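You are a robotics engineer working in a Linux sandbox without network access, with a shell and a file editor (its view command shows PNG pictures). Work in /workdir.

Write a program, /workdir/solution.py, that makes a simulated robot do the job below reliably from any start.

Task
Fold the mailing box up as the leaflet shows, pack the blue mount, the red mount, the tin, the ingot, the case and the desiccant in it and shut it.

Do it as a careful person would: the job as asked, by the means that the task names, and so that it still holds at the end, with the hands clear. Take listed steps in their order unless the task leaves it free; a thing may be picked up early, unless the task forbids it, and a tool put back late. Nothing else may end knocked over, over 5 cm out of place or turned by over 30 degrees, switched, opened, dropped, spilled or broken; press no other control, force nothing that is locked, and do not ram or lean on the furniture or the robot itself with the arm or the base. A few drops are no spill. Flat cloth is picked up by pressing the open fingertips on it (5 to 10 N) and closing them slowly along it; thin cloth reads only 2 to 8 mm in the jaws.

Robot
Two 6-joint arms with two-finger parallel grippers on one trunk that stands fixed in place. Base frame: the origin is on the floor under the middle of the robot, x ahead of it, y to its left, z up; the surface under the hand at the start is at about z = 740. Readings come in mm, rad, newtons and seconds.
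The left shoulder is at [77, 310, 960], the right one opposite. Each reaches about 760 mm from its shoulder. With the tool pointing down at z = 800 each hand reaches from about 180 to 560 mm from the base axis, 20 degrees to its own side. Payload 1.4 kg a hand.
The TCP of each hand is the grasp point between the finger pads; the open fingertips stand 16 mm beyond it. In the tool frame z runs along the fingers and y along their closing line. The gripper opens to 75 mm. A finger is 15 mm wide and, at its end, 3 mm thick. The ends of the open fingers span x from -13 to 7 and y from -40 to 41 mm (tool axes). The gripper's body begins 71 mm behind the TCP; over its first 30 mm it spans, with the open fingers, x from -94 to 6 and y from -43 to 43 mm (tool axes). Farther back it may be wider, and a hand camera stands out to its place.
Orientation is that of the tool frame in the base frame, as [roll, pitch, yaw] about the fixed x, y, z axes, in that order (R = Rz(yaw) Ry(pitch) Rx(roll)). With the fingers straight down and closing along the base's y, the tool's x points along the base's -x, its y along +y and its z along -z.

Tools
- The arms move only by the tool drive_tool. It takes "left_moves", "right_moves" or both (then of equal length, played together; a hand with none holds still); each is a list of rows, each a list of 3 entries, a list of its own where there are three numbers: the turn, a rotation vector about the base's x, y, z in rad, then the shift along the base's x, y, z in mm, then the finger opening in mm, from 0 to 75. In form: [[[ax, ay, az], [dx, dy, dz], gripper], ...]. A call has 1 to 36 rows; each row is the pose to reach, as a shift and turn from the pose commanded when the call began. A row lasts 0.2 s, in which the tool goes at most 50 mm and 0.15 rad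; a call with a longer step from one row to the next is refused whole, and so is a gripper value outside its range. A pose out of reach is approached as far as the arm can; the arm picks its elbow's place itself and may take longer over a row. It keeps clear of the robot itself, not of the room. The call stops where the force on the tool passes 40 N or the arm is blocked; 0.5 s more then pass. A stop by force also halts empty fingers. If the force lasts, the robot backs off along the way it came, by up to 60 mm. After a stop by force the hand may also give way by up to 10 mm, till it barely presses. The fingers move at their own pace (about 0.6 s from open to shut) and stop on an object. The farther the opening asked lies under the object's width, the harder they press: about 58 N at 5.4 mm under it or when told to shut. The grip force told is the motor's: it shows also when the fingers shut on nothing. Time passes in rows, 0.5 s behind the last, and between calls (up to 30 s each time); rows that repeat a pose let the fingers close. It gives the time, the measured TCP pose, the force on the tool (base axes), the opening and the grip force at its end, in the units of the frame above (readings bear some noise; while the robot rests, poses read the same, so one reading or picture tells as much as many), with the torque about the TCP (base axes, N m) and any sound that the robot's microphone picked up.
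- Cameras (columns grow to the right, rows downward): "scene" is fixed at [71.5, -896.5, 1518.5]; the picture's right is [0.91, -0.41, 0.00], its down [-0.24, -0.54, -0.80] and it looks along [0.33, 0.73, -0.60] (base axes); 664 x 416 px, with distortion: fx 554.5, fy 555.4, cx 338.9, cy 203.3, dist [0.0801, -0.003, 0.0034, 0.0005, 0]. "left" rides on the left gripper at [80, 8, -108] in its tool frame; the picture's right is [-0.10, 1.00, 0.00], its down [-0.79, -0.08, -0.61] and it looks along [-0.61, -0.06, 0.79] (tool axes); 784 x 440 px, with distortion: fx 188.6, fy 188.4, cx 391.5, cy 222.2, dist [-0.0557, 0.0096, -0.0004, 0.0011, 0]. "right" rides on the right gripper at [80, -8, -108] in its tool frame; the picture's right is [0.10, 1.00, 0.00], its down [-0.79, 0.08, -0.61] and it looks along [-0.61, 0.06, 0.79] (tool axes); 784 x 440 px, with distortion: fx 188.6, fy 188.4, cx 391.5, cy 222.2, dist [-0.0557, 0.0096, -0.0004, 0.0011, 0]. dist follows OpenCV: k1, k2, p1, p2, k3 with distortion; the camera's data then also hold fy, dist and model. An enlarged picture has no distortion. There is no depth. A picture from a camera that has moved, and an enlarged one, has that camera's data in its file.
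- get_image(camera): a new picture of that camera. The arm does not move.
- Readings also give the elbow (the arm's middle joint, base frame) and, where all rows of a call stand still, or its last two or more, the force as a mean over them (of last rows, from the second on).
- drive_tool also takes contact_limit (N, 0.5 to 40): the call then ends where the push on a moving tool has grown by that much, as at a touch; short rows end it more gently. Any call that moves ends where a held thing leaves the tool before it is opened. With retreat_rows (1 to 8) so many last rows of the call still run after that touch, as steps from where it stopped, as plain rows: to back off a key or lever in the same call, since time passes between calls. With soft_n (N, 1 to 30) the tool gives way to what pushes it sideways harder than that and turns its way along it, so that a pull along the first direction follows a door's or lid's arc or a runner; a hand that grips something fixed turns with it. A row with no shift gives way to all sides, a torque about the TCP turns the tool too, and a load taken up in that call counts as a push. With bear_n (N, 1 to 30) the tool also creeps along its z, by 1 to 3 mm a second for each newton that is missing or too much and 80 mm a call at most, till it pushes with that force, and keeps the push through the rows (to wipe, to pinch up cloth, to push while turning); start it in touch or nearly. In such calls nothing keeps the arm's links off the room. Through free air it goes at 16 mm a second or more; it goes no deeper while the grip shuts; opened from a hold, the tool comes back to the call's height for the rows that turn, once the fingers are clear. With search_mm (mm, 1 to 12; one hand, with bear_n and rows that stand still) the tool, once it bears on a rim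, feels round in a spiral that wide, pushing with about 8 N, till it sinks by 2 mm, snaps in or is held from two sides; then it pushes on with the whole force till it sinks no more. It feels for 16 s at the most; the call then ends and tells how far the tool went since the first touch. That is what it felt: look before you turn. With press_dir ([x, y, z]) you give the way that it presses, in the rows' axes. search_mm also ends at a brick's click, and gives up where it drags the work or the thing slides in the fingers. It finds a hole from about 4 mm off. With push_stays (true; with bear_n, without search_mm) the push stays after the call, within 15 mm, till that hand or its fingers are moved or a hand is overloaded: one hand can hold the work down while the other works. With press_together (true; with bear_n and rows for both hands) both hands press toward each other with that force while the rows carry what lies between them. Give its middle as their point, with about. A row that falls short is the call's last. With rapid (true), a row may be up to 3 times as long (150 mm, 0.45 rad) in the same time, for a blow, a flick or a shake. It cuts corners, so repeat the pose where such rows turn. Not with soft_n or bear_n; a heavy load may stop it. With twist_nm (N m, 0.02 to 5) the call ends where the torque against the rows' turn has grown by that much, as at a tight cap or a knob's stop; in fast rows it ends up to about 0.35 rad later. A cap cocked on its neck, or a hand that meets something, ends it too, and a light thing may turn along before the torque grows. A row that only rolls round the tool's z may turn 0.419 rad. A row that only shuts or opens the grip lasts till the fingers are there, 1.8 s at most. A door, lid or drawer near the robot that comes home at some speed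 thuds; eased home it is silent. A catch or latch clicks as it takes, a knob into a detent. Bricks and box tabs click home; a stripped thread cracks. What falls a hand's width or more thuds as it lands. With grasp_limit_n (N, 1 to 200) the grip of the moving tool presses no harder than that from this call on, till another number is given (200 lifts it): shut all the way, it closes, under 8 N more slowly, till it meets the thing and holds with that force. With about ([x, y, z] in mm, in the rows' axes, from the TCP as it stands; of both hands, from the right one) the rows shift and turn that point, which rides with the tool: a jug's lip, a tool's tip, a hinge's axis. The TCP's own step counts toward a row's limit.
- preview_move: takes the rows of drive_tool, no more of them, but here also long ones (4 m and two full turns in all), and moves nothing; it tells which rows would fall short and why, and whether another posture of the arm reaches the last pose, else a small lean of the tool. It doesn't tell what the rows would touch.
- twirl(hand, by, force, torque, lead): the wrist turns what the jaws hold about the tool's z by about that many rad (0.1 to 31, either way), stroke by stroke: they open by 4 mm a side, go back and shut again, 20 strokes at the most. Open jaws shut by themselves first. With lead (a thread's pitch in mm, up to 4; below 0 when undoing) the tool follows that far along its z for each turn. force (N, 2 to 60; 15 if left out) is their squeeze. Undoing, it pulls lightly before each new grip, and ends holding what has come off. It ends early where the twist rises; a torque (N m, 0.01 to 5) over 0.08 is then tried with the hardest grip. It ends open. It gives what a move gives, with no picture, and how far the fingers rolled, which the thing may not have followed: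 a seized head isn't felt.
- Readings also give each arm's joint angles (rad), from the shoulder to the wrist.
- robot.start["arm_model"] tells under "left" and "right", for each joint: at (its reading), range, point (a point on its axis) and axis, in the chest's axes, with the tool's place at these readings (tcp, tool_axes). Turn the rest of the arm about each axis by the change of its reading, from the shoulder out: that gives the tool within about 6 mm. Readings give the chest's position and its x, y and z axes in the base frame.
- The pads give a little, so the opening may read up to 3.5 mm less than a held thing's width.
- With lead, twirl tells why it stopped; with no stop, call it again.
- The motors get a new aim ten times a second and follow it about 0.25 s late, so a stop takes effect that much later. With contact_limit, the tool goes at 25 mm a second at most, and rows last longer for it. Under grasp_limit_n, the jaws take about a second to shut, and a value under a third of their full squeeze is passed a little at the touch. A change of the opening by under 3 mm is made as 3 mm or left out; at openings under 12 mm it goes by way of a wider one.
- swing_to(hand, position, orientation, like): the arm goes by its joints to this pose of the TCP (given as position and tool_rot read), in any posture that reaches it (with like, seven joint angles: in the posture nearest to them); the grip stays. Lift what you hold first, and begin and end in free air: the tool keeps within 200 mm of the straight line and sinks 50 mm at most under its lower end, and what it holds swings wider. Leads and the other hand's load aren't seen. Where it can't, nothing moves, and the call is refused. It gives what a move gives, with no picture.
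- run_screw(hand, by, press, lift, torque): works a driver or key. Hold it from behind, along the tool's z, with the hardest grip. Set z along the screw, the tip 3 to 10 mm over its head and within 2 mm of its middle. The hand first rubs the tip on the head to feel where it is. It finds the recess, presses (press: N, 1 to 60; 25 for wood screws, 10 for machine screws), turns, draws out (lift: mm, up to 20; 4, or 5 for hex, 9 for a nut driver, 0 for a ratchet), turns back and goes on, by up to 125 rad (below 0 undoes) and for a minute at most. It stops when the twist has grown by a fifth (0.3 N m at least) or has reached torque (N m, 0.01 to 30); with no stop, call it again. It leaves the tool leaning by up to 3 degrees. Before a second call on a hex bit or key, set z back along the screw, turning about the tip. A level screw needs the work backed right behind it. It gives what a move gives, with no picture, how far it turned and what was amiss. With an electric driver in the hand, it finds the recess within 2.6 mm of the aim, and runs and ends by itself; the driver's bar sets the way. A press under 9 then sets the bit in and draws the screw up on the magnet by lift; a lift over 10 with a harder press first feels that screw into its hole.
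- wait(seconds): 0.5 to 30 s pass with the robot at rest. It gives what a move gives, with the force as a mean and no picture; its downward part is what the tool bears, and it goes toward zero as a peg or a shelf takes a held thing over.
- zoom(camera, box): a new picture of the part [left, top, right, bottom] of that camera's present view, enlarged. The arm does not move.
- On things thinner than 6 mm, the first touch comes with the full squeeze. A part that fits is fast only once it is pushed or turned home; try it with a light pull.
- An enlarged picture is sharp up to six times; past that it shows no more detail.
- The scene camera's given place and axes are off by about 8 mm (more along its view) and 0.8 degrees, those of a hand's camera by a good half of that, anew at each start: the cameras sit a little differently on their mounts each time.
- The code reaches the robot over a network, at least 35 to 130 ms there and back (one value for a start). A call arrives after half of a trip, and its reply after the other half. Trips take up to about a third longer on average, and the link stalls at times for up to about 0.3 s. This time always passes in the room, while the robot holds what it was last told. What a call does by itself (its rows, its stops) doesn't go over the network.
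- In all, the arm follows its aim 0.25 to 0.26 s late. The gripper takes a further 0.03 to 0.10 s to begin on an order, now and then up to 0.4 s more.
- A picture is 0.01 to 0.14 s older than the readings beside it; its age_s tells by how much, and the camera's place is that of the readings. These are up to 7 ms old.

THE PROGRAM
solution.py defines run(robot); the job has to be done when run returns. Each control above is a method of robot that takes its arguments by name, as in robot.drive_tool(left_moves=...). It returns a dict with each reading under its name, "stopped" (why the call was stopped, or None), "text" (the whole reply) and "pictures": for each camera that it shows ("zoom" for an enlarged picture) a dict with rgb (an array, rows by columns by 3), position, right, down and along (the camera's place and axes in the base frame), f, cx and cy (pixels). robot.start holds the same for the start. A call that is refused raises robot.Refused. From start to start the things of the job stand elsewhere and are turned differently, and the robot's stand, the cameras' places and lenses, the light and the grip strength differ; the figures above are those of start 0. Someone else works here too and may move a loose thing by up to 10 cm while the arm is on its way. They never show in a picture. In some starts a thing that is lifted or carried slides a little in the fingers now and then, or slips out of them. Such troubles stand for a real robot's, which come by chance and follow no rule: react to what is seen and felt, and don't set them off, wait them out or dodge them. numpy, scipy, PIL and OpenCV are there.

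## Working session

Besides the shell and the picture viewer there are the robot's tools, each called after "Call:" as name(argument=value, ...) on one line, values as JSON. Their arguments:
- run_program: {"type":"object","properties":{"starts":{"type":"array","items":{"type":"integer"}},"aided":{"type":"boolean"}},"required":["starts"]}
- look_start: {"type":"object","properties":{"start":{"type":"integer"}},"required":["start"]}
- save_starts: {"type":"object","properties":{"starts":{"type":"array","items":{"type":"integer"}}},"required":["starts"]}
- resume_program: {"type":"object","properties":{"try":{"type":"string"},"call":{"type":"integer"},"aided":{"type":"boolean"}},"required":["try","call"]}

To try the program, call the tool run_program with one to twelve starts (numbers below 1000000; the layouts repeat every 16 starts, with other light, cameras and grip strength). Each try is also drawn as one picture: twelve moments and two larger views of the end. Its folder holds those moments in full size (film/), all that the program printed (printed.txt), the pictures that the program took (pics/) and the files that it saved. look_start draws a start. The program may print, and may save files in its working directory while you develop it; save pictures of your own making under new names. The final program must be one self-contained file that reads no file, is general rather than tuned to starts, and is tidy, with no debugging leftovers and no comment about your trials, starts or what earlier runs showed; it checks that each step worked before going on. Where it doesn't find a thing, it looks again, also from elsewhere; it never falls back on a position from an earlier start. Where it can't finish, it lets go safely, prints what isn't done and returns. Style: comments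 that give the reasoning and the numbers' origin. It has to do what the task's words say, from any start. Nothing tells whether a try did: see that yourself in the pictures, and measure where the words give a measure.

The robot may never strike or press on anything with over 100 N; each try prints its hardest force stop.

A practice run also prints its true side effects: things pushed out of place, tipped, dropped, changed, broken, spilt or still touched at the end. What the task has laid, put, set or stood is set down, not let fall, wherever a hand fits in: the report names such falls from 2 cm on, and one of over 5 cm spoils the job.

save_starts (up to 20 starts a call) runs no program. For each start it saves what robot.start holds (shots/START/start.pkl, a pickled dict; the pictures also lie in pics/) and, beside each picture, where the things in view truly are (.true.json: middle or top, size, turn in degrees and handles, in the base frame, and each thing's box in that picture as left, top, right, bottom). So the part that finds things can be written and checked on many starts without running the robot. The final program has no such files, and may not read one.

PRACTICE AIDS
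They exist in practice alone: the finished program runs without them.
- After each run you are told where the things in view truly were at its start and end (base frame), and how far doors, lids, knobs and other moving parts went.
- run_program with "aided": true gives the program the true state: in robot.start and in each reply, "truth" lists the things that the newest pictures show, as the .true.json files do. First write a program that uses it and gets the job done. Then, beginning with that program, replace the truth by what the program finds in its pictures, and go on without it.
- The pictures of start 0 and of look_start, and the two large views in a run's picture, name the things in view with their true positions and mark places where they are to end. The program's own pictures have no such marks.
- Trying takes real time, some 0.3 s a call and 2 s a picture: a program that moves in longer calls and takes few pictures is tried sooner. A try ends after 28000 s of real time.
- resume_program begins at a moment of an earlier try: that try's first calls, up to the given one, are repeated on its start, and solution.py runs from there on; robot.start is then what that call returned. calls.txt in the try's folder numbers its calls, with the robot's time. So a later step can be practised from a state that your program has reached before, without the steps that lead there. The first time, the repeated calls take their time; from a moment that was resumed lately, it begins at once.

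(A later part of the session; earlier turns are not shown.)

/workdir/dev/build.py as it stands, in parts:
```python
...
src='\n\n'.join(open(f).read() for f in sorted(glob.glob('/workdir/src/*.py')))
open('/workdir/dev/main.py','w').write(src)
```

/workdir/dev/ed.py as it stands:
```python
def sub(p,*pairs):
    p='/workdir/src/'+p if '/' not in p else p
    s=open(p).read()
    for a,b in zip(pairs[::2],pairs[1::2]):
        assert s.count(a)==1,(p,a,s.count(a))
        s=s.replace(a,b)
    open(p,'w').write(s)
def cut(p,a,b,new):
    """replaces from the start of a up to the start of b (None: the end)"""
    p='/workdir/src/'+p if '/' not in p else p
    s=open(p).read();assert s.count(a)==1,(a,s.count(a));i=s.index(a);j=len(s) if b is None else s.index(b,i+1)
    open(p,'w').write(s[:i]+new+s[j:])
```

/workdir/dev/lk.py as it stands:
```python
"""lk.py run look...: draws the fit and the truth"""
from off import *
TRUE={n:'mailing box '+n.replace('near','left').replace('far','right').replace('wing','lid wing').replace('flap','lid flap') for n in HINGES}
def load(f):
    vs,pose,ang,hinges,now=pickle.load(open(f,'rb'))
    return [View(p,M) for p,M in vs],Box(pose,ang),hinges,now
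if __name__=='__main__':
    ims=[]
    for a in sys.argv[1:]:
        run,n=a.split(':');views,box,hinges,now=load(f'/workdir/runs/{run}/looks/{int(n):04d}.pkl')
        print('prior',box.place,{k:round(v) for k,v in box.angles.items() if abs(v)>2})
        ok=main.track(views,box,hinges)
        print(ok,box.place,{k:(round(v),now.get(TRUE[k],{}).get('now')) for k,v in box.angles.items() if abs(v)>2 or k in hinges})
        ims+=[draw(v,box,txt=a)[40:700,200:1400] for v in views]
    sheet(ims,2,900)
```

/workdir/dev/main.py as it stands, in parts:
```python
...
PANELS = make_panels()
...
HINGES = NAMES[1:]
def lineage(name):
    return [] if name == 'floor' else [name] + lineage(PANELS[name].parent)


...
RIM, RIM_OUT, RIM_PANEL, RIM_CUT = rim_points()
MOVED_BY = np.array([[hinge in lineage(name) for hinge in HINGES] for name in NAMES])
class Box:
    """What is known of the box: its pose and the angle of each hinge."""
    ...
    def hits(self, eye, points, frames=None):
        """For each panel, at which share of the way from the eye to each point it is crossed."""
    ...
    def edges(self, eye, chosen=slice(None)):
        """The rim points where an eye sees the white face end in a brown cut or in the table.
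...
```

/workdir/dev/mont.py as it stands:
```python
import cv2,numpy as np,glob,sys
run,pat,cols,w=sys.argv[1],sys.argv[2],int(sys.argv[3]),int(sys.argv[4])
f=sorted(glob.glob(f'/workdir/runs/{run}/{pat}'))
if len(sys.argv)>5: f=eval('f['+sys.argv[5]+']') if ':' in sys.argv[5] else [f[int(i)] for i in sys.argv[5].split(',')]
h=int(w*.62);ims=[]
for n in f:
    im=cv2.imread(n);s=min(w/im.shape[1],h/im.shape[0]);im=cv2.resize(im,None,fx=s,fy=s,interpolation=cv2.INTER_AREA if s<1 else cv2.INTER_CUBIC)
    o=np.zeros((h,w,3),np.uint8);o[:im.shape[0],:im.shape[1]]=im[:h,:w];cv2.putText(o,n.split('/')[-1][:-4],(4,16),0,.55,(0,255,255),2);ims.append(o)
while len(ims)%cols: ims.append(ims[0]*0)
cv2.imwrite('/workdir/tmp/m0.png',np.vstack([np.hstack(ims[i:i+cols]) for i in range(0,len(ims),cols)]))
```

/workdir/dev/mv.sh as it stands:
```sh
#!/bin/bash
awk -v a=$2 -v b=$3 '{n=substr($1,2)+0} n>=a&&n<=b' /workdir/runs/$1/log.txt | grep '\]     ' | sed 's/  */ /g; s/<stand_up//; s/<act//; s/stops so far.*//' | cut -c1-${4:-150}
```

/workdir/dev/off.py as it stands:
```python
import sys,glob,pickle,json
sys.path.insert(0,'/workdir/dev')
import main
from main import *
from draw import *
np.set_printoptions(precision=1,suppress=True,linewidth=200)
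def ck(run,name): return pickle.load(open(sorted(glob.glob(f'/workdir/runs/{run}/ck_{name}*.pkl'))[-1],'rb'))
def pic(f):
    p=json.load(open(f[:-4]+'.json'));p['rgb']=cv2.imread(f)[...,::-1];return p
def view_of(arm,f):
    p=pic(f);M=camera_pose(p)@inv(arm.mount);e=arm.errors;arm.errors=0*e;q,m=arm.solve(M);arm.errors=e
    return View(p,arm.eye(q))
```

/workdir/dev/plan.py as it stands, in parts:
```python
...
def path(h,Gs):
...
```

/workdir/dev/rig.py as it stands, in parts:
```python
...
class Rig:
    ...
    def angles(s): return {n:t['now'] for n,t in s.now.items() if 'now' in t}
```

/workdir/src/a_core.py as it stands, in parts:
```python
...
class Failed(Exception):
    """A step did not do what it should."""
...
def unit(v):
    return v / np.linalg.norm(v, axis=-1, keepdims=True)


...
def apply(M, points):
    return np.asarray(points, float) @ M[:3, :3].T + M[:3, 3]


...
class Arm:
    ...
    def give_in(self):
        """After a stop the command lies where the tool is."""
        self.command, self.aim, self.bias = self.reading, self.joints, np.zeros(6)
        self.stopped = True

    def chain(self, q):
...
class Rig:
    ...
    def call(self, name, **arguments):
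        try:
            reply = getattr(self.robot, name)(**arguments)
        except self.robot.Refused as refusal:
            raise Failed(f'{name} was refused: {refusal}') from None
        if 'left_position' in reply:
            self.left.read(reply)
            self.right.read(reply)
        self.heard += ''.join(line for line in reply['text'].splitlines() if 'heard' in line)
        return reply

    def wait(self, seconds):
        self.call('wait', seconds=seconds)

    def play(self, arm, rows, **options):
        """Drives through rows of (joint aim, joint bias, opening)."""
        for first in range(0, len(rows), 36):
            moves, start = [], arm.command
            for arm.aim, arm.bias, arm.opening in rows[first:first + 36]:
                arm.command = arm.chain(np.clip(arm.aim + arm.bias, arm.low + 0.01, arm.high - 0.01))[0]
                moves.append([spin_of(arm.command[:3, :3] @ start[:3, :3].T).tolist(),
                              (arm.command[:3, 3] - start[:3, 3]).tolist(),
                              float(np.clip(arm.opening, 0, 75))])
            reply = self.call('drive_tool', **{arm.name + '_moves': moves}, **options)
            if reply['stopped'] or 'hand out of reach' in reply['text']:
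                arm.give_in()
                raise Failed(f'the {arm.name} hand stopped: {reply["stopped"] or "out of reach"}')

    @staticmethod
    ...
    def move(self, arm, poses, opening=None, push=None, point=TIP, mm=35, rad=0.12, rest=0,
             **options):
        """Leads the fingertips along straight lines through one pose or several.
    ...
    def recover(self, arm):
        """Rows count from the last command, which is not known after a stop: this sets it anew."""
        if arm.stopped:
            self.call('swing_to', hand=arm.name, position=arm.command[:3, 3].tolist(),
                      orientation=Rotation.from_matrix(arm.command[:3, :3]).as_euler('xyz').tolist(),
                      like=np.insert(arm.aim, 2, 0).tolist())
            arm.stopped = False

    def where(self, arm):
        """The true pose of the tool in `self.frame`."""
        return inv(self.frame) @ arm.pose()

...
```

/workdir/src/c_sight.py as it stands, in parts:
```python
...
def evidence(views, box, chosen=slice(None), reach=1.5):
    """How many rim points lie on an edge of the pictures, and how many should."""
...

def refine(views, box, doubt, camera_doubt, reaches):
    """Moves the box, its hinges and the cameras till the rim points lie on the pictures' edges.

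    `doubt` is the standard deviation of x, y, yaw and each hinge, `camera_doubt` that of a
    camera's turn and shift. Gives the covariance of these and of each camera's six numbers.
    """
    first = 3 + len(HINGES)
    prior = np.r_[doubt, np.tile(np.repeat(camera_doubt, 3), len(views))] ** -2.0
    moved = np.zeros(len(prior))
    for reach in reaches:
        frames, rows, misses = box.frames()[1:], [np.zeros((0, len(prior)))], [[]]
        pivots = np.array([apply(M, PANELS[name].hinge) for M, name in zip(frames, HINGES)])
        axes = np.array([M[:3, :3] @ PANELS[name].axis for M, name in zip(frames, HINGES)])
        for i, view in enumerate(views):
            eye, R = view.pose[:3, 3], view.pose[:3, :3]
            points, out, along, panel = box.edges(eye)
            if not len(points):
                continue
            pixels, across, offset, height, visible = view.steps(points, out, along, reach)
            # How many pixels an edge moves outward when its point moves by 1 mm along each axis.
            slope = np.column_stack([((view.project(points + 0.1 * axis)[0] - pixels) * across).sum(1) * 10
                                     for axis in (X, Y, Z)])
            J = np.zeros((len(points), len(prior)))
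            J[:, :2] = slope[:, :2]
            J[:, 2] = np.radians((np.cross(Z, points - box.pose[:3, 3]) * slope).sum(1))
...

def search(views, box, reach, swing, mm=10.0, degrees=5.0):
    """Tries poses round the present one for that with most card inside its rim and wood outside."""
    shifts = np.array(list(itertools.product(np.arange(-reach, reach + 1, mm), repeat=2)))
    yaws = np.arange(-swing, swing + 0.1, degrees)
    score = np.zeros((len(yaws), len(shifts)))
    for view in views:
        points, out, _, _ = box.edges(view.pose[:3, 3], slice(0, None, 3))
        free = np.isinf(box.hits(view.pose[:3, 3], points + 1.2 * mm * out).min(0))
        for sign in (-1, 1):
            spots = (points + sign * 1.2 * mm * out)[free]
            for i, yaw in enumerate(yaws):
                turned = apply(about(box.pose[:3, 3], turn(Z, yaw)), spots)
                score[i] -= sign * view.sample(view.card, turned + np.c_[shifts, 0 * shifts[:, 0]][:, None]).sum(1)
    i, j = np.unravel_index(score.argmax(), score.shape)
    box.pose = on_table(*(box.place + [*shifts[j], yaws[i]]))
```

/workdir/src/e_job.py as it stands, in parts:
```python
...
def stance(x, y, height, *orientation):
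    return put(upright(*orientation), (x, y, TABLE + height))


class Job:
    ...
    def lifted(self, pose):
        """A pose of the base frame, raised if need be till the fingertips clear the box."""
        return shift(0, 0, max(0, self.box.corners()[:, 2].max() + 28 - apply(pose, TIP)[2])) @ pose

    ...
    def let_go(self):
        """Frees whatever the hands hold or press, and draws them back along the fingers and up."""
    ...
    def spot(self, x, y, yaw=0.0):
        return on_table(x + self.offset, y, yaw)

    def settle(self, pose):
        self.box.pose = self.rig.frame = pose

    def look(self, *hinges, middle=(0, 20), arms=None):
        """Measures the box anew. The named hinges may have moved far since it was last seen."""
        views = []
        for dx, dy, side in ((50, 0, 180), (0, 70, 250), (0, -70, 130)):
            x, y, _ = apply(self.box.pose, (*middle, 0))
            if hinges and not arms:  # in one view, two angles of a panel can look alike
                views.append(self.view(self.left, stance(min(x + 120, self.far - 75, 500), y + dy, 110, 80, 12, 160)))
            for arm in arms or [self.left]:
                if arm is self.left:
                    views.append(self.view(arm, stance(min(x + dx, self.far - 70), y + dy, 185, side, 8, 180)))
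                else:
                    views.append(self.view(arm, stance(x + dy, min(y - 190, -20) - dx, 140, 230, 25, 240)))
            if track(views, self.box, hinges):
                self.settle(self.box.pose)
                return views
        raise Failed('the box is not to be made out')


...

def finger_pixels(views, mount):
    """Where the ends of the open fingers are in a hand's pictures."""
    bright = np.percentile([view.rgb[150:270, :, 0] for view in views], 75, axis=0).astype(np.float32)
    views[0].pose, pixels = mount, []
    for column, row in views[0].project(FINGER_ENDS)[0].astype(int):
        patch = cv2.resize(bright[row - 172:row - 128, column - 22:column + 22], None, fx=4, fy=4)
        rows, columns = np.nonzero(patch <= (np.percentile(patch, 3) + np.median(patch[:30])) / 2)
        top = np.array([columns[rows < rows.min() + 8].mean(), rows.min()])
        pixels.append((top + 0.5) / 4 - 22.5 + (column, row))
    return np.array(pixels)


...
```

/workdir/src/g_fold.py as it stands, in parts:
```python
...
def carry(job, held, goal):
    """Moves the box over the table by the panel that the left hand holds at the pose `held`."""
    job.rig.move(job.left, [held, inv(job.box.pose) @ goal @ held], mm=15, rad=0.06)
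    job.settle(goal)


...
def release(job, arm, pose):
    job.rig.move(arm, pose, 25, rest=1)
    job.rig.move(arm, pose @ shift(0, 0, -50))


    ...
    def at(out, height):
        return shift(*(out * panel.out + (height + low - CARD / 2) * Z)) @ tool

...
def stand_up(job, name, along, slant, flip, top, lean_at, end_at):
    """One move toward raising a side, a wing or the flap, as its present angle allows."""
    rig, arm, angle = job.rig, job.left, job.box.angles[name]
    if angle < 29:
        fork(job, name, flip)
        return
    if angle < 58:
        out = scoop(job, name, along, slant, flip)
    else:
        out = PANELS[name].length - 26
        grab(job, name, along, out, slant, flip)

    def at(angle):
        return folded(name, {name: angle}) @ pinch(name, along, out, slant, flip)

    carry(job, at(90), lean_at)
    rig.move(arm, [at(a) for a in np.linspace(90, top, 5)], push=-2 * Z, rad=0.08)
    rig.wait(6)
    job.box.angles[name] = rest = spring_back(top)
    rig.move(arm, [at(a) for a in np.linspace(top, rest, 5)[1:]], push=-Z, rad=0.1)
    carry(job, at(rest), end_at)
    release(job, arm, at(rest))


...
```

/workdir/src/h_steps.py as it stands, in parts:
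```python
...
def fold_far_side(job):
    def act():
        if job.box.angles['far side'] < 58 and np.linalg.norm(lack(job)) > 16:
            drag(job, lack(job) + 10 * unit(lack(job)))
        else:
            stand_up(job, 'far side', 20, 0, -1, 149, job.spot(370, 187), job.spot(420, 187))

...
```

View /workdir/tmp/m0.png

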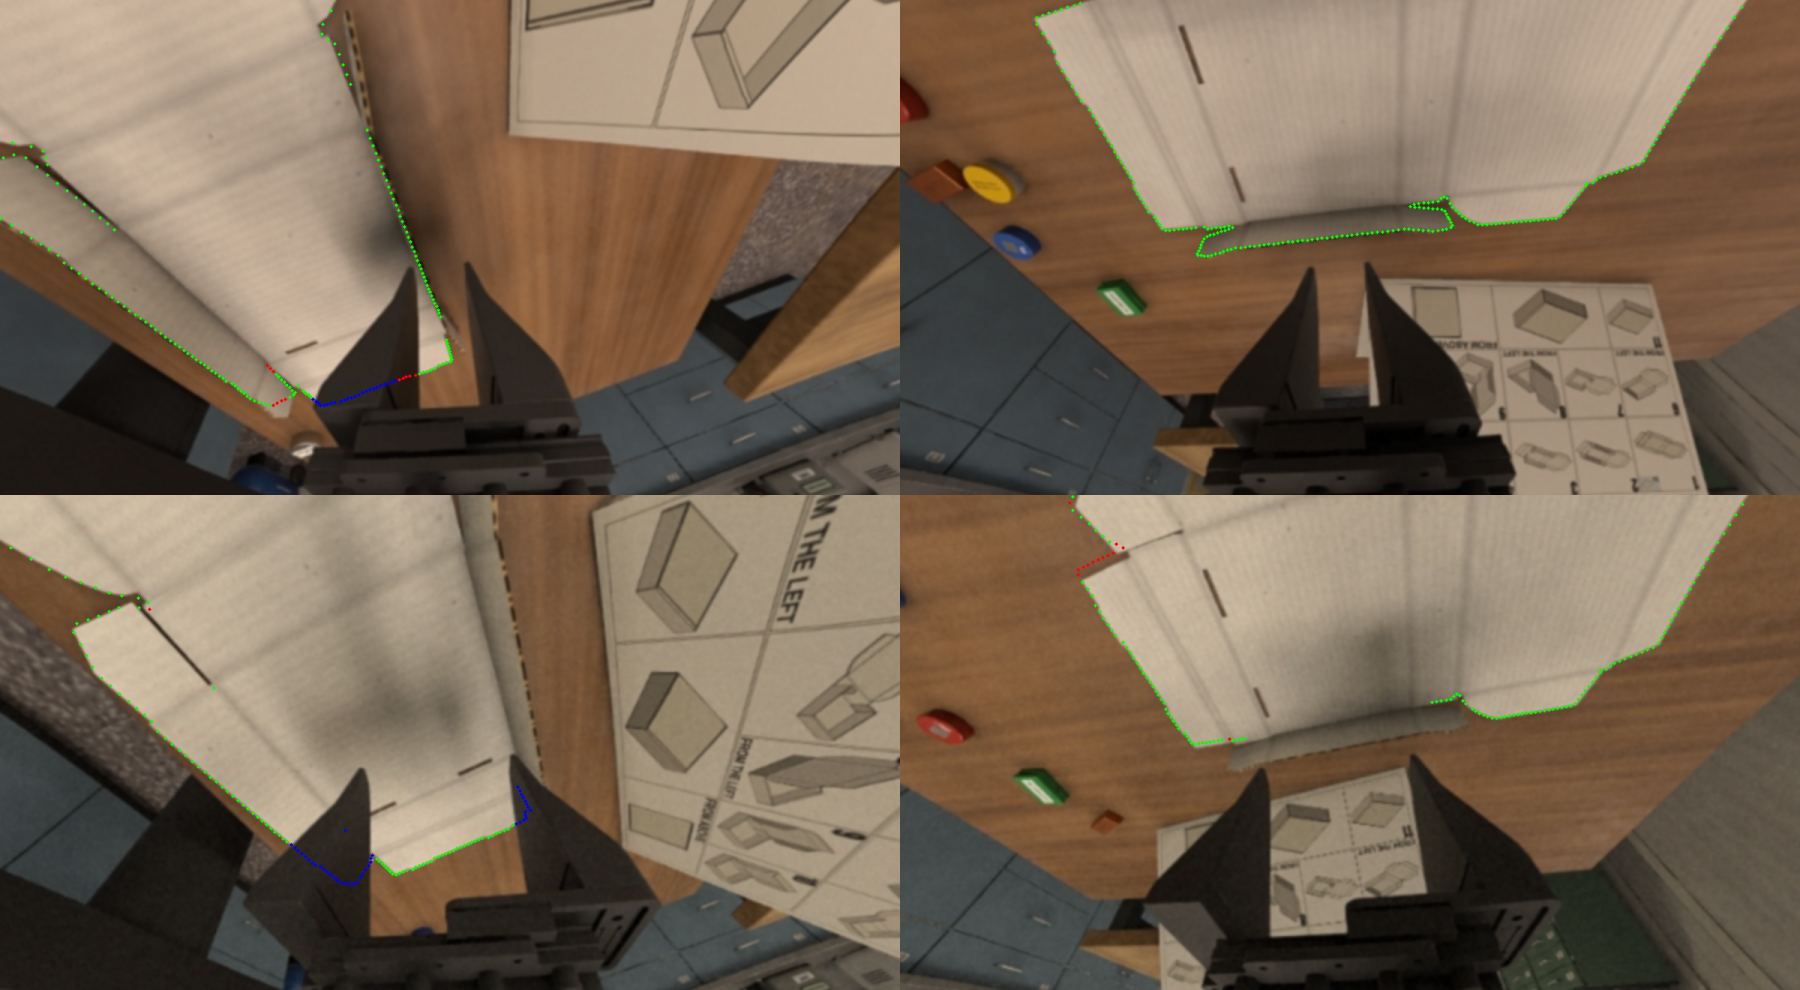

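```bash
cd /workdir && dev/mv.sh 071_start14 373 426 230 | sed 's/<roll_front_wall//; s/mailing box//g' ; python3 dev/mont.py 071_start14 'pics/*zoom.png' 4 450 -16:
```

```text
[374 675s] hold:1423 l tip [-1.2 49.6 79.1] lag [-1.2 -0.4 -1.5] o 0.0 F [5.5, -0.3, -0.4] m 45 
[375 676s] hold:1423 l tip [-0.5 49.5 20.1] lag [-0.5 -0.5 2.1] o 0.0 F [-1.3, -0.4, 1.5] m 54 
[376 679s] hold:1424 l tip [-2.4 53.3 0.4] lag [-2.4 3.3 -2.6] o 0.0 F [-3.0, -1.1, 16.8] m 56 
[377 681s] roll_front_wall:1530 r tip [ 2.5 -215. 83.9] lag [ 2.4 -3.3 3.4] o 5.0 F [4.5, 0.3, 0.3] m 60 
[378 681s] film {'front wall': 25.4, 'wall top': 1.3, 'near side': 85.1, 'near back ear': -7.5, 'far side': 82.0} [400.0, 136.0, 741.0] 1.0
[379 683s] roll_front_wall:1530 r tip [ 2.4 -215. 22.9] lag [ 2.2 -3.3 1.9] o 5.0 F [-1.3, -0.8, 2.9] m 61 
[380 683s] film {'front wall': 25.4, 'wall top': 1.3, 'near side': 85.1, 'near back ear': -7.5, 'far side': 82.0} [400.0, 136.0, 741.0] 1.0
[381 687s] follow:1527 r tip [ 3.1 -105.5 71.8] lag [2.8 4.4 1.2] o 35.6 F [-1.6, -3.7, -0.4] m 40 
[382 687s] film {'front wall': 85.5, 'wall top': 5.5, 'inner wall': 4.4, 'near side': 84.2, 'near front ear': 88.9, 'near back ear': -7.5, 'far front ear': 88.7} [400.0, 137.0, 741.0] 1.0
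[383 689s] follow:1527 r tip [ 2.1 -93.2 72.3] lag [ 1.9 8.5 -1.3] o 35.3 F [-2.2, -6.5, -0.3] m 35 
[384 689s] film {'front wall': 92.0, 'wall top': 10.4, 'inner wall': 7.2, 'near side': 83.8, 'near front ear': 107.8, 'near back ear': -7.5, 'far front ear': 101.6} [400.0, 137.0, 741.0] 1.0
[385 691s] follow:1527 r tip [ 2.2 -91. 72.9] lag [2. 3.5 0.8] o 35.3 F [2.8, -2.0, 3.9] m 33 
[386 691s] film {'front wall': 92.4, 'wall top': 11.9, 'inner wall': 8.3, 'near side': 83.6, 'near front ear': 114.6, 'near back ear': -7.5, 'far front ear': 104.8} [400.0, 137.0, 741.0] 1.0
[387 692s] follow:1527 r tip [ 1.9 -89.1 71.1] lag [ 1.7 -3.4 3.9] o 35.3 F [-0.4, -4.8, 6.7] m 31 
[388 692s] film {'front wall': 92.9, 'wall top': 14.9, 'inner wall': 10.7, 'near side': 82.8, 'near front ear': 118.6, 'near back ear': -7.5, 'far front ear': 108.0} [400.0, 137.0, 741.0] 1.0
[389 694s] follow:1527 r tip [ 1.4 -85.9 66.9] lag [ 1.2 -8.2 7.2] o 35.6 F [-1.7, -4.9, 8.8] m 30 
[390 694s] film {'front wall': 93.3, 'wall top': 26.0, 'inner wall': 11.3, 'near side': 81.6, 'near front ear': 119.0, 'near back ear': -7.5, 'far front ear': 112.1} [400.0, 137.0, 741.0] 1.0
[391 696s] follow:1527 r tip [ 3.2 -79.6 55.8] lag [ 3. -8. 6.2] o 35.6 F [-0.1, -1.8, 8.4] m 31 
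[392 696s] film {'front wall': 92.8, 'wall top': 60.8, 'inner wall': 11.3, 'near side': 81.4, 'near front ear': 109.3, 'near back ear': -7.5, 'far front ear': 109.0} [400.0, 137.0, 741.0] 1.0
[393 698s] follow:1527 r tip [ 2.8 -82.8 56.5] lag [ 2.8 -8.8 6.5] o 38.9 F [-0.9, -1.1, 8.2] m 23 
[394 698s] film {'front wall': 92.5, 'wall top': 61.9, 'inner wall': 11.3, 'near side': 81.6, 'near front ear': 109.0, 'near back ear': -7.5, 'far front ear': 109.0} [400.0, 137.0, 741.0] 1.0
[395 700s] follow:1527 r tip [ 2.9 -82.3 54.3] lag [ 2.9 -9.3 9.3] o 38.9 F [-1.5, -1.2, 13.4] m 23 
[396 700s] film {'front wall': 92.1, 'wall top': 67.2, 'inner wall': 11.2, 'near side': 83.3, 'near front ear': 109.9, 'near back ear': -7.5, 'far front ear': 110.0} [400.0, 137.0, 741.0] 1.0
[397 702s] follow:1527 r tip [ 2. -80.3 51.1] lag [ 2. -7.8 13.1] o 35.6 F [1.9, 0.8, 17.6] m 24 
[398 702s] film {'front wall': 91.4, 'wall top': 73.9, 'inner wall': 11.3, 'near side': 85.7, 'near front ear': 109.8, 'near back ear': -7.5, 'far front ear': 109.9} [400.0, 137.0, 741.0] 1.0
[399 703s] follow:1527 r tip [ 1.7 -78.3 45.3] lag [ 1.7 -4.7 17.3] o 32.7 F [-3.0, -4.3, 19.2] m 25 
[400 703s] film {'front wall': 91.2, 'wall top': 88.0, 'inner wall': 11.3, 'near side': 91.6, 'near front ear': 107.9, 'near back ear': -7.5, 'far front ear': 108.0} [400.0, 137.0, 741.0] 1.0
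[401 704s] follow:1527 r tip [ 1.5 -75.5 45. ] lag [ 1.5 -0. 27. ] o 28.4 F [-3.1, -4.1, 17.8] m 27 
[402 704s] film {'front wall': 91.2, 'wall top': 88.1, 'inner wall': 11.2, 'near side': 91.6, 'near front ear': 107.7, 'near back ear': -7.5, 'far front ear': 107.7} [400.0, 137.0, 741.0] 1.0
[403 707s] roll_front_wall:1540 r tip [ 1.6 -76.4 47. ] lag [ 1.6 6.6 40.9] o 9.2 F [-2.3, -3.3, 19.1] m 30 
[404 707s] film {'front wall': 90.7, 'wall top': 93.2, 'inner wall': 3.5, 'near side': 91.6, 'near front ear': 96.6, 'near back ear': -7.5, 'far front ear': 96.6} [400.0, 137.0, 741.0] 1.0
[405 708s] roll_front_wall:1541 r tip [ 5.3 -73.2 35. ] lag [ 5.3 9.8 29. ] o 25.4 F [-1.9, -2.3, 13.5] m 32 
[406 708s] film {'front wall': 90.6, 'wall top': 98.9, 'inner wall': 26.3, 'near side': 90.4, 'near front ear': 92.0, 'near back ear': -7.5, 'far front ear': 93.4} [400.0, 137.0, 741.0] 1.0
[407 709s] roll_front_wall:1542 r tip [ -2.6 -84.2 75.2] lag [-2.6 -1.2 -4.7] o 25.1 F [-5.6, -6.0, -1.9] m 21 
[408 709s] film {'front wall': 68.1, 'wall top': 62.2, 'inner wall': 10.8, 'near side': 85.1, 'near front ear': 86.4, 'near back ear': -7.5, 'far front ear': 85.3} [400.0, 137.0, 741.0] 1.0
[409 711s] unhold:1428 l tip [-6.6 53.8 28.6] lag [-3.8 -0.2 -1.8] o 0.0 F [0.8, 0.4, -2.2] m 53 
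[410 712s] rest:873 l tip [-2.6 53.6 78.7] lag [ 0.2 -0.3 -1.9] o 0.0 F [5.6, 0.5, -1.0] m 44 
[411 715s] rest:873 l tip [-65.8 309.3 207.3] lag [ 0.1 -4.2 -2.7] o 74.9 F [-5.4, -3.3, -4.2] m 13 
[412 718s] press_wall_top:1548 r tip [ 1.7 -86. 78.3] lag [ 1.7 -4. -2.2] o 50.2 F [-1.1, 0.2, -1.3] m 26 
[413 718s] film {'front wall': 54.4, 'wall top': 55.2, 'inner wall': 10.1, 'near side': 84.9, 'near front ear': 84.9, 'far side': 82.1, 'far front ear': 84.9} [396.0, 150.0, 741.0] -1.0
[414 719s] press_wall_top:1548 r tip [ 1.9 -85. 66.7] lag [ 1.9 -3. 4.7] o 50.2 F [2.5, 2.2, 2.9] m 29 
[415 719s] film {'front wall': 56.1, 'wall top': 56.3, 'inner wall': 10.3, 'near side': 84.9, 'near front ear': 84.8, 'far side': 82.1, 'far front ear': 84.8} [395.0, 155.0, 741.0] -1.0
[416 722s] press_wall_top:1549 r tip [ -18.7 -105. 4.9] lag [-18.7 -23. -47.1] o 50.2 F [0.8, -0.1, 4.0] m 31 
[417 722s] film {'front wall': 14.4, 'wall top': 100.6, 'inner wall': 17.3, 'near side': 84.9, 'near front ear': 84.6, 'far side': 82.0, 'far front ear': 84.6} [393.0, 175.0, 742.0] -3.0
[418 724s] press_wall_top:1550 r tip [ 1.5 -83.5 83.1] lag [ 1.5 -1.5 -3.8] o 50.2 F [-0.9, -1.1, -1.6] m 25 
[419 724s] film {'front wall': 42.1, 'wall top': 55.9, 'inner wall': 9.9, 'near side': 84.9, 'near front ear': 84.6, 'far side': 82.0, 'far front ear': 84.6} [395.0, 179.0, 742.0] -2.0
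[420 728s] rest:873 r tip [ -71.7 -434.6 209.1] lag [ 3.6 1.8 -0.9] o 74.9 F [4.2, 1.0, 0.1] m 14 
[421 733s] look:887<repeat l tip [ 98.7 21.2 111.7] lag [-1.8 2.5 1.7] o 74.9 F [5.6, -2.2, -0.7] m 40 
[424 738s] look:890<repeat l tip [ 49.6 17. 183.2] lag [-0.4 -2.4 -1.8] o 74.9 F [-8.0, 3.4, -3.7] m 17 
```

View /workdir/tmp/m0.png

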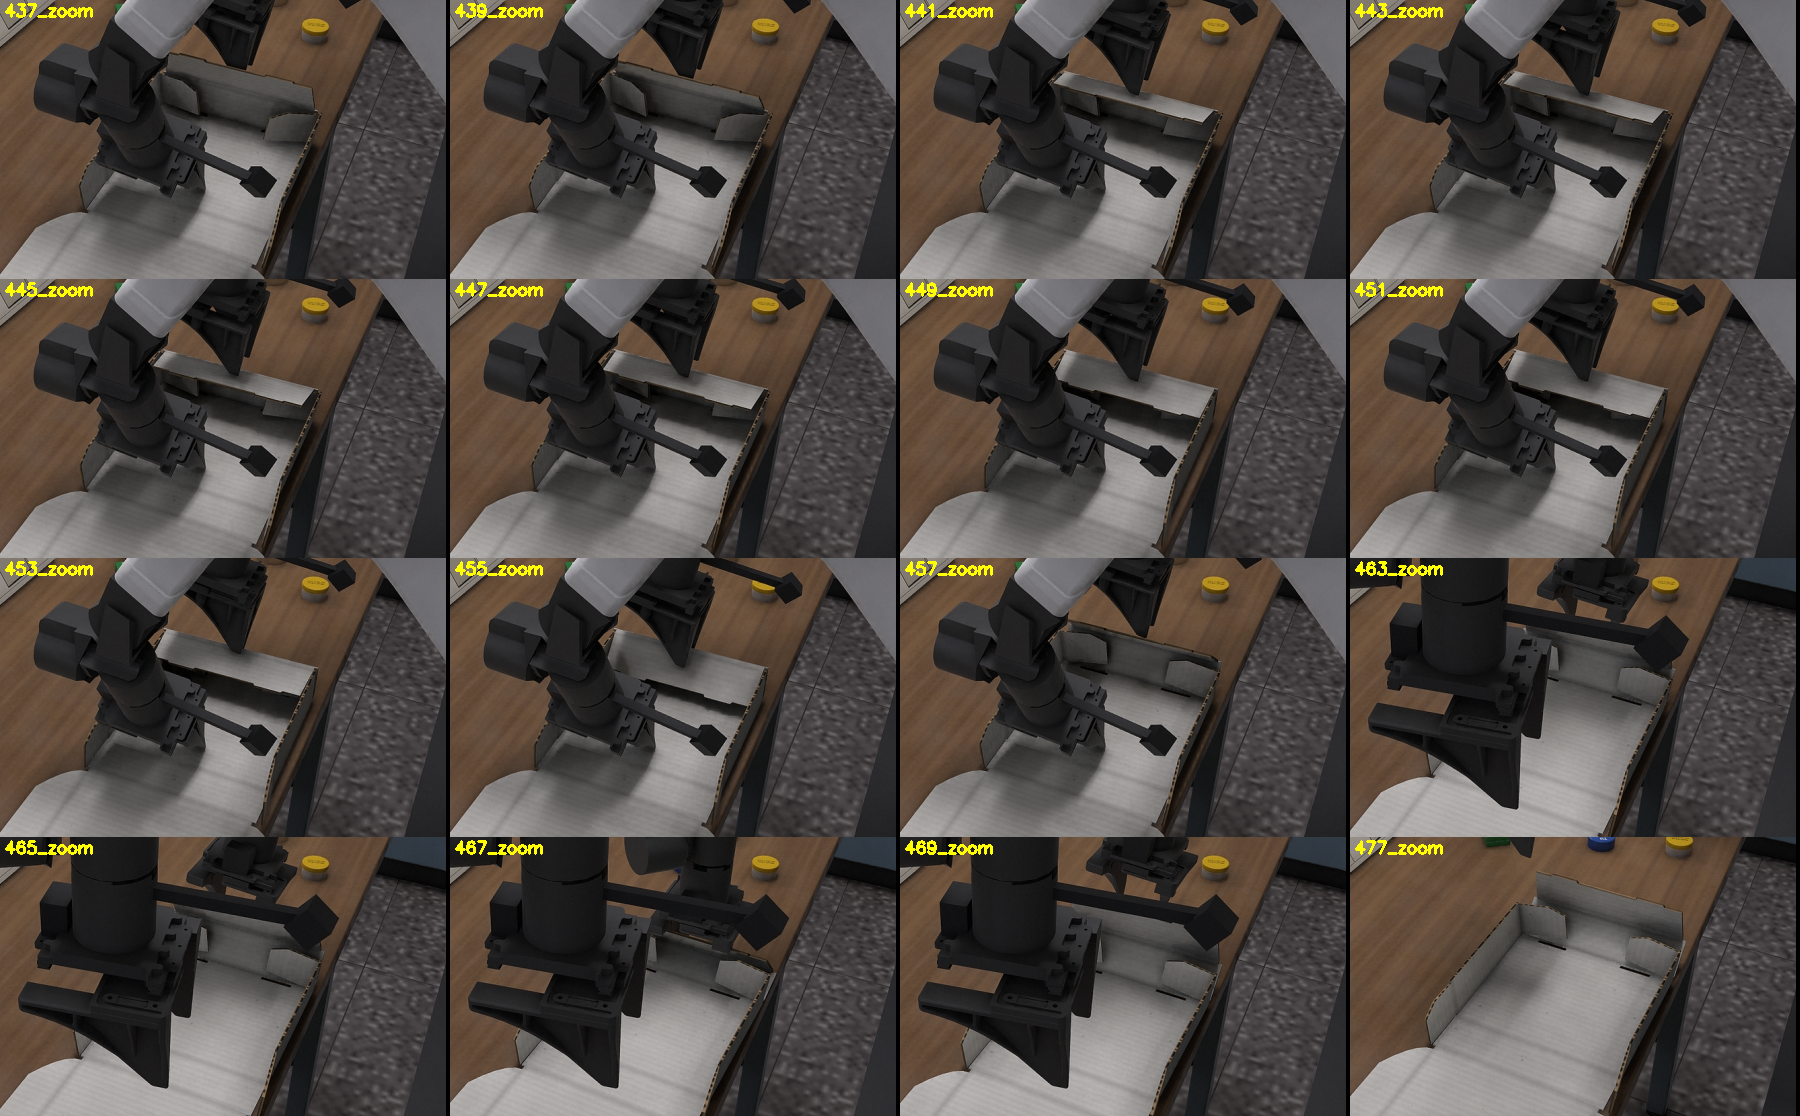

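```bash
cd /workdir && dev/mv.sh 069_start7 293 344 200 | sed "s/<roll_front_wall//; s/mailing box//g; s/'near back ear': [-0-9.]*,//; s/'//g" | cut -c1-190
```

```text
[294 546s] hold:1415 l tip [-1.1 48.7 77.8] lag [-1.1 -1.3 -1.5] o 0.0 F [-5.3, -1.3, 0.5] m 43 
[295 547s] hold:1415 l tip [ 1.1 50. 20.7] lag [ 1.1 -0. 2.7] o 0.0 F [-2.6, -0.7, 2.1] m 53 
[296 549s] hold:1416 l tip [-0. 53.4 1.6] lag [-0. 3.4 -1.4] o 0.0 F [-1.2, 0.0, 19.7] m 56 
[297 552s] roll_front_wall:1522 r tip [ 3.4 -213.8 83.4] lag [ 3.3 -2.1 4. ] o 4.4 F [3.9, 0.7, 2.5] m 64 
[298 552s] film {front wall: 25.0, wall top: 1.3, near side: 85.0,  far side: 83.5, far back ear: -10.2} [391.0, 142.0, 741.0] 1.0
[299 553s] roll_front_wall:1522 r tip [ 1.8 -212.7 24.5] lag [ 1.7 -0.9 3.5] o 4.4 F [-0.2, 0.3, 2.3] m 63 
[300 553s] film {front wall: 25.0, wall top: 1.3, near side: 85.0,  far side: 83.5, far back ear: -10.2} [391.0, 142.0, 741.0] 1.0
[301 557s] follow:1519 r tip [ 1.8 -104.8 71. ] lag [1.5 5. 0.5] o 35.4 F [-2.4, -4.4, -0.7] m 43 
[302 557s] film {front wall: 85.4, wall top: 5.6, inner wall: 4.5, near side: 84.1, near front ear: 88.9,  far front ear: 88.8} [391.0, 142.0, 741.0] 1.0
[303 560s] follow:1519 r tip [ 2.1 -92.4 71.5] lag [ 1.9 9.2 -2.1] o 35.0 F [-1.6, -6.7, -0.5] m 38 
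[304 560s] film {front wall: 91.6, wall top: 10.3, inner wall: 7.2, near side: 83.7, near front ear: 103.9,  far front ear: 101.5} [391.0, 142.0, 741.0] 1.0
[305 561s] follow:1519 r tip [ 1.8 -91.1 71.8] lag [ 1.6 3.4 -0.3] o 35.0 F [-1.2, -7.6, 2.9] m 36 
[306 561s] film {front wall: 92.1, wall top: 11.3, inner wall: 7.9, near side: 83.5, near front ear: 107.9,  far front ear: 105.5} [391.0, 142.0, 741.0] 1.0
[307 563s] follow:1519 r tip [ 1.3 -88.4 70.5] lag [ 1.1 -2.7 3.3] o 35.2 F [-1.1, -6.8, 5.6] m 34 
[308 563s] film {front wall: 92.4, wall top: 15.3, inner wall: 11.0, near side: 83.5, near front ear: 112.4,  far front ear: 107.6} [391.0, 142.0, 741.0] 1.0
[309 565s] follow:1519 r tip [ 1.1 -83.6 66.6] lag [ 0.9 -5.9 7. ] o 35.4 F [0.4, -3.7, 8.4] m 33 
[310 565s] film {front wall: 92.4, wall top: 29.1, inner wall: 11.5, near side: 83.5, near front ear: 113.1,  far front ear: 107.7} [391.0, 142.0, 741.0] 1.0
[311 567s] follow:1519 r tip [ 1.2 -78.1 54.1] lag [ 1. -6.6 4.6] o 35.5 F [-1.3, -3.5, 6.8] m 34 
[312 567s] film {front wall: 91.5, wall top: 62.4, inner wall: 11.6, near side: 83.5, near front ear: 102.8,  far front ear: 102.3} [391.0, 142.0, 741.0] 1.0
[313 569s] follow:1519 r tip [ 0.7 -81.2 55.1] lag [ 0.7 -7.2 5.1] o 38.8 F [-0.9, -1.7, 8.5] m 26 
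[314 569s] film {front wall: 91.0, wall top: 64.1, inner wall: 11.7, near side: 83.6, near front ear: 102.1,  far front ear: 102.0} [391.0, 142.0, 741.0] 1.0
[315 570s] follow:1519 r tip [ 0.2 -81.1 40.8] lag [ 0.2 -8.1 -4.2] o 38.6 F [2.0, 1.7, 9.6] m 27 
[316 570s] film {front wall: 90.7, wall top: 98.8, inner wall: 13.6, near side: 91.3, near front ear: 94.1,  far front ear: 93.8} [391.0, 142.0, 741.0] 1.0
[317 572s] follow:1519 r tip [ 0.4 -80.5 35. ] lag [ 0.4 -7.9 -3. ] o 35.7 F [0.0, -1.9, 12.2] m 28 
[318 572s] film {front wall: 90.7, wall top: 99.0, inner wall: 30.5, near side: 91.3, near front ear: 93.1,  far front ear: 92.8} [391.0, 142.0, 741.0] 1.0
[319 574s] follow:1519 r tip [ -2.5 -75.3 5. ] lag [ -2.5 -1.8 -23. ] o 31.6 F [-1.1, -0.1, 5.9] m 33 
[320 574s] film {front wall: 90.4, wall top: 98.2, inner wall: 57.7, near side: 91.3, near front ear: 91.6,  far front ear: 91.5} [391.0, 142.0, 741.0] 1.0
[321 577s] roll_front_wall:1532 r tip [ -3.9 -80.3 1.6] lag [-3.9 2.7 -4.4] o 9.2 F [-0.5, 1.2, 5.3] m 36 
[322 577s] film {front wall: 89.8, wall top: 74.6, inner wall: 105.6, near side: 88.6, near front ear: 89.6,  far front ear: 89.6} [391.0, 142.0, 741.0] 1.0
[323 578s] roll_front_wall:1533 r tip [ -4.2 -86.7 1.5] lag [-4.2 -3.7 -4.5] o 25.2 F [2.0, 1.7, 4.7] m 35 
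[324 578s] film {front wall: 89.6, wall top: 77.5, inner wall: 101.4, near side: 88.6, near front ear: 89.6,  far front ear: 89.6} [391.0, 142.0, 741.0] 1.0
[325 580s] roll_front_wall:1534 r tip [ -1.3 -80.4 79. ] lag [-1.3 2.7 -1. ] o 25.2 F [-6.0, -6.9, -0.6] m 24 
[326 580s] film {front wall: 89.5, wall top: 78.6, inner wall: 100.4, near side: 88.6, near front ear: 89.6,  far front ear: 89.6} [391.0, 142.0, 741.0] 1.0
[327 581s] unhold:1420 l tip [-0.1 52. 29.5] lag [-0.1 -1. -2.4] o 0.0 F [6.5, 0.6, -3.6] m 51 
[328 582s] rest:873 l tip [-1.8 52.9 76.2] lag [-1.7 -0. -3.2] o 0.0 F [-0.5, -0.4, -1.2] m 43 
[329 585s] rest:873 l tip [-64.3 309.8 206.6] lag [ 1.5 -2.1 -3.4] o 74.6 F [1.1, 1.6, -2.1] m 11 
[330 589s] press_wall_top:1540 r tip [ 1.3 -85.7 77.2] lag [ 1.3 -3.7 -2.2] o 50.2 F [5.7, 6.6, 1.1] m 29 
[331 589s] film {front wall: 89.5, wall top: 78.8, inner wall: 100.2, near side: 88.6, near front ear: 89.6, far side: 88.6, far front ear: 89.6} [391.0, 142.0, 741.0] 1.0
[332 590s] press_wall_top:1540 r tip [ 3.5 -83.5 67.6] lag [ 3.5 -1.5 5.6] o 50.2 F [0.9, 0.0, 1.7] m 32 
[333 590s] film {front wall: 89.5, wall top: 78.8, inner wall: 100.2, near side: 88.6, near front ear: 89.6, far side: 88.6, far front ear: 89.6} [391.0, 142.0, 741.0] 1.0
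[334 593s] press_wall_top:1541 r tip [ -5.9 -85. 46.6] lag [-5.9 -2.9 -5.4] o 50.0 F [0.6, -2.9, 18.4] m 33 heard: click, click
[335 593s] film {front wall: 89.5, wall top: 80.5, inner wall: 98.5, near side: 88.7, near front ear: 89.6, far side: 88.7, far front ear: 89.6} [391.0, 142.0, 742.0] 1.0
[336 595s] press_wall_top:1542 r tip [ -1. -85.2 82.2] lag [-1. -3.2 -4.8] o 50.2 F [3.4, 3.8, -1.8] m 27 
[337 595s] film {front wall: 89.5, wall top: 80.5, inner wall: 98.5, near side: 88.7, near front ear: 89.6, far side: 88.7, far front ear: 89.6} [391.0, 142.0, 741.0] 1.0
[338 599s] rest:873 r tip [ -74.7 -436.4 208.5] lag [ 2.1 1.7 -1.5] o 75.0 F [0.8, -1.1, -1.6] m 16 
[339 604s] look:887<repeat l tip [100.5 19.4 113.1] lag [0.6 0.8 3.1] o 74.6 F [-6.6, 4.3, -0.3] m 38 
[342 610s] look:890<repeat l tip [ 49.2 15.9 184.3] lag [-0.8 -3.3 -0.7] o 74.6 F [-1.7, 0.1, -1.4] m 15 
```

```bash
cd /workdir && grep -h "stopped" runs/07*/full.txt | sed 's/[0-9]\+/N/g' | cut -c1-260 | sort | uniq -c | sort -rn | head; grep -h "out of reach" runs/07*/full.txt | cut -c1-260 | head -5; grep -h -i "stop" runs/06*/log.txt | grep "\]     " | sed 's/.* m [0-9]* //; s/[0-9]\+/N/g' | cut -c1-200 | sort | uniq -c | sort -rn | head
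```

```text
      2 stopped in row N (left hand): the force on the tool passed its limit at N N (the readings are from after the stop); the commanded pose is now the measured one
      1 stopped (left hand): the force on the tool passed its limit at N N (the readings are from after the stop); the commanded pose is now the measured one
left hand out of reach, approached as far as the arm can: row 17 (row 17: joint 4 at its end (1 is at the shoulder); short by 7.0 mm and 0.122 rad)
    532  stops so far: N, the hardest at N N
    427  stops so far: N
     17 stopped in row N (left hand): the arm was blocked (hand on something outside); the commanded pose is now the measured one stops so far: N stopped in row N (left hand): the arm was blocked (hand on som
      9 stopped in row N (left hand): the force on the tool passed its limit at N N (the readings are from after the stop); the commanded pose is now the measured one stops so far: N, the hardest at N N stopp
      8  left hand out of reach, approached as far as the arm can: row N (row N: the arm would meet the robot's body; short by N.N mm and N.N rad) stops so far: N
      5 stopped in row N (left hand): the arm was blocked (hand on something outside); the commanded pose is now the measured one stops so far: N, the hardest at N N stopped in row N (left hand): the arm was 
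      1 stopped in row N (right hand): the held thing left the tool; the commanded pose is now the measured one stopped in row N (right hand): the held thing left the tool; the commanded pose is now the measu
      1 stopped in row N (left hand): the arm was blocked (arm near the robot's body); the commanded pose is now the measured one stops so far: N stopped in row N (left hand): the arm was blocked (arm near th
      1 stopped in row N (left hand): the arm was blocked (arm near the robot's body); the commanded pose is now the measured one left hand out of reach, approached as far as the arm can: row N (row N: the ar
```

```bash
cd /workdir && cat > tmp/e1.py <<'EOF'
import sys;sys.path.insert(0,'/workdir/dev')
from ed import *
sub('a_core.py',"""        self.heard += ''.join(line for line in reply['text'].splitlines() if 'heard' in line)
        return reply
""","""        self.heard += ''.join(line for line in reply['text'].splitlines() if 'heard' in line)
        for arm in (self.left, self.right):
            stopped = f'({arm.name} hand)' in (reply['stopped'] or '')
            if stopped or f'{arm.name} hand out of reach' in reply['text']:
                arm.give_in()
                raise Failed(reply['stopped'] or f'a pose is out of the {arm.name} arm\\'s reach')
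        return reply
""","""            reply = self.call('drive_tool', **{arm.name + '_moves': moves}, **options)
            if reply['stopped'] or 'hand out of reach' in reply['text']:
                arm.give_in()
                raise Failed(f'the {arm.name} hand stopped: {reply["stopped"] or "out of reach"}')
""","""            self.call('drive_tool', **{arm.name + '_moves': moves}, **options)
""","""        self.stopped = True
""","","""        if arm.stopped:
            self.call('swing_to', hand=arm.name, position=arm.command[:3, 3].tolist(),
                      orientation=Rotation.from_matrix(arm.command[:3, :3]).as_euler('xyz').tolist(),
                      like=np.insert(arm.aim, 2, 0).tolist())
            arm.stopped = False
""","""        self.call('swing_to', hand=arm.name, position=arm.command[:3, 3].tolist(),
                  orientation=Rotation.from_matrix(arm.command[:3, :3]).as_euler('xyz').tolist(),
                  like=np.insert(arm.aim, 2, 0).tolist())
""")
sub('c_sight.py',"def refine(views, box, doubt, camera_doubt, reaches):","def refine(views, box, doubt, camera_doubt, reaches, chosen=slice(None)):",
"points, out, along, panel = box.edges(eye)\n","points, out, along, panel = box.edges(eye, chosen)\n",
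"def search(views, box, reach, swing, mm=10.0, degrees=5.0):","def search(views, box, reach, swing, mm, degrees, chosen=slice(None)):",
"""        points, out, _, _ = box.edges(view.pose[:3, 3], slice(0, None, 3))
        free = np.isinf(box.hits(view.pose[:3, 3], points + 1.2 * mm * out).min(0))
""","""        eye = view.pose[:3, 3]
        points, out, _, _ = box.edges(eye, np.arange(len(RIM))[chosen][::3])
        sight = unit(points - eye)
        out = unit(out - sight * (out * sight).sum(1)[:, None])
        free = np.isinf(box.hits(eye, points + 1.2 * mm * out).min(0))
""")
cut('e_job.py',"    def look(self","def finger_pixels",'''    def look(self, *hinges, arm=None):
        """Measures the box anew. The named hinges may have moved far since it was last seen.

        In one view two angles of a panel can look alike, so each is seen from over both sides.
        """
        views, arm = [], arm or self.left
        lid = any('back wall' in lineage(name) for name in hinges)
        for dy, side in ((0, 90), (-60, 130), (50, 200)):
            if arm is self.left:
                spots = [apply(self.box.pose, (0, v, 0)) for v in (20, 220)[:1 + lid]]
                poses = [stance(np.clip(x + dx, 310, min(self.far - 75, 500)), y + dy, 125, side + lean, lean, 160)
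                         for x, y, _ in spots for dx, lean in ((-60, 5), (115, -10))]
            else:
                x, y, _ = self.box.place
                poses = [stance(x + dx, min(y, 60) + dy / 2, 130, 360 - side - 20, 15, 240) for dx in (-70, 50)]
            try:
                views += [self.view(arm, self.lifted(pose)) for pose in poses]
            except Failed:
                self.let_go()
                continue
            if track(views, self.box, hinges):
                self.settle(self.box.pose)
                return views
        raise Failed('the box is not to be made out')


def scan(views, box, name):
    """Sets a hinge to the angle at which the views show most of the edges that they should."""
    def score(angle):
        box.angles[name] = angle
        found, seen = evidence(views, box, reach=2)
        return found - 0.5 * seen - 0.05 * abs(angle - expected)

    panel, expected = PANELS[name], box.angles[name]
    lever = ((RIM[MOVED_BY[RIM_PANEL, HINGES.index(name)]] - panel.hinge) @ panel.out).max()
    box.angles[name] = max(np.arange(*panel.span, np.degrees(2.8 / lever)), key=score)


def track(views, box, hinges):
    """Fits the box to the views, and tells whether they bear the result out."""
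    poses, named = [view.pose for view in views], np.isin(HINGES, hinges)
    steady = ~MOVED_BY[RIM_PANEL][:, named].any(1)
    for ranges in ((36, 8, 4, 2), (120, 42, 10, 6)):
        trial = Box(box.pose, box.angles)
        for view, pose in zip(views, poses):
            view.pose = pose
        search(views, trial, *ranges, steady)
        refine(views, trial, np.r_[20, 20, 10, np.full(len(HINGES), 0.01)], (0.01, 0.01), (10, 7, 5, 3), steady)
        for name in hinges:
            scan(views, trial, name)
        refine(views, trial, np.r_[20, 20, 10, np.where(named, 10, 0.7)], (0.15, 0.8), (4, 3, 2, 2))
        found, seen = evidence(views, trial)
        if found > 80 and found > 0.75 * seen:
            box.pose, box.angles = trial.pose, trial.angles
            return True
    return False


''')
sub('e_job.py',"side + lean, lean, 160)\n                         for x, y, _ in spots for dx, lean in ((-60, 5), (115, -10))]","side + 10 - 1.5 * lean, lean, 160)\n                         for x, y, _ in spots for dx, lean in ((-60, 0), (115, 13))]")
sub('g_fold.py',"""    rig.move(arm, [at(a) for a in np.linspace(top, rest, 5)[1:]], push=-Z, rad=0.1)
    carry(job, at(rest), end_at)
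    release(job, arm, at(rest))
""","""    # The ears slide off the walls' edges meanwhile, and stay bent outward a little.
    job.box.angles.update({f'{name.split()[0]} {end} ear': -9 for end in ('front', 'back')})
    rig.move(arm, [at(a) for a in np.linspace(top, rest + 6, 5)[1:]], push=-Z, rad=0.1)
    carry(job, at(rest + 6), end_at)
    release(job, arm, at(rest + 6))
""")
sub('h_steps.py',"job.spot(370, 187), job.spot(420, 187))","job.spot(370, 187), job.spot(410, 187))")
EOF
python3 tmp/e1.py && python3 dev/build.py && cat > dev/lkb.py <<'EOF'
"""lkb.py glob: re-tracks saved looks and lists the bad ones"""
from lk import *
import time,multiprocessing
def one(f):
    views,box,hinges,now=load(f);b=now.get('mailing box')
    if not b: return None
    for n,m in TRUE.items():
        if m in now and n not in hinges and abs(box.angles[n]-now[m]['now'])>6: box.angles[n]=now[m]['now']
    t=time.time();ok=main.track(views,box,hinges)
    return f,ok,box.place-[*b['centre'][:2],b['yaw']],{n:(round(box.angles[n]),now[m]['now']) for n,m in TRUE.items() if m in now and (n in hinges or abs(box.angles[n]-now[m]['now'])>5)},evidence(views,box),time.time()-t,len(views)
if __name__=='__main__':
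    fs=sorted(f for a in sys.argv[1:] for f in glob.glob(f'/workdir/runs/{a}/looks/*.pkl'))
    R=[r for r in multiprocessing.Pool(2).map(one,fs) if r];E=[];A=[]
    for run in sorted({r[0].split('/')[3] for r in R}):
        rs=[r for r in R if r[0].split('/')[3]==run];med=np.median([r[2] for r in rs],0)*[1,1,0]
        for f,ok,e,ang,ev,t,n in rs:
            e=e-med;E.append(e);d=max([abs(a-b) for a,b in ang.values()],default=0);A+=[a-b for a,b in ang.values()]
            if not ok or np.abs(e[:2]).max()>4 or abs(e[2])>1.5 or d>6: print(run,f[-8:-4],ok,e,ang,np.array(ev),n)
    print(len(R),'pose rms',np.sqrt(np.mean(np.square(E),0)),'angle med/p90',np.percentile(np.abs(A),[50,90]),'time',np.mean([r[5] for r in R]))
EOF
cd dev && OMP_NUM_THREADS=1 python3 lkb.py '069*' '071*' | cut -c1-200
```

```text
071_start14 0199 True [-2.   0.   0.3] {'far side': (22, 34.3)} [367.4 368. ] 2
071_start6 0425 True [-0.4  1.2  0.2] {'near side': (6, 84.0)} [317.3 328. ] 2
144 pose rms [0.8 0.7 0.4] angle med/p90 [1.1 2.7] time 0.2635726183652878
```

```bash
cd /workdir/dev && python3 lk.py 071_start14:199
```

```text
prior [366.7 256.  -39. ] {'far side': 25}
True [360.3 261.9 -39.7] {'far side': (22, 34.3)}
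```

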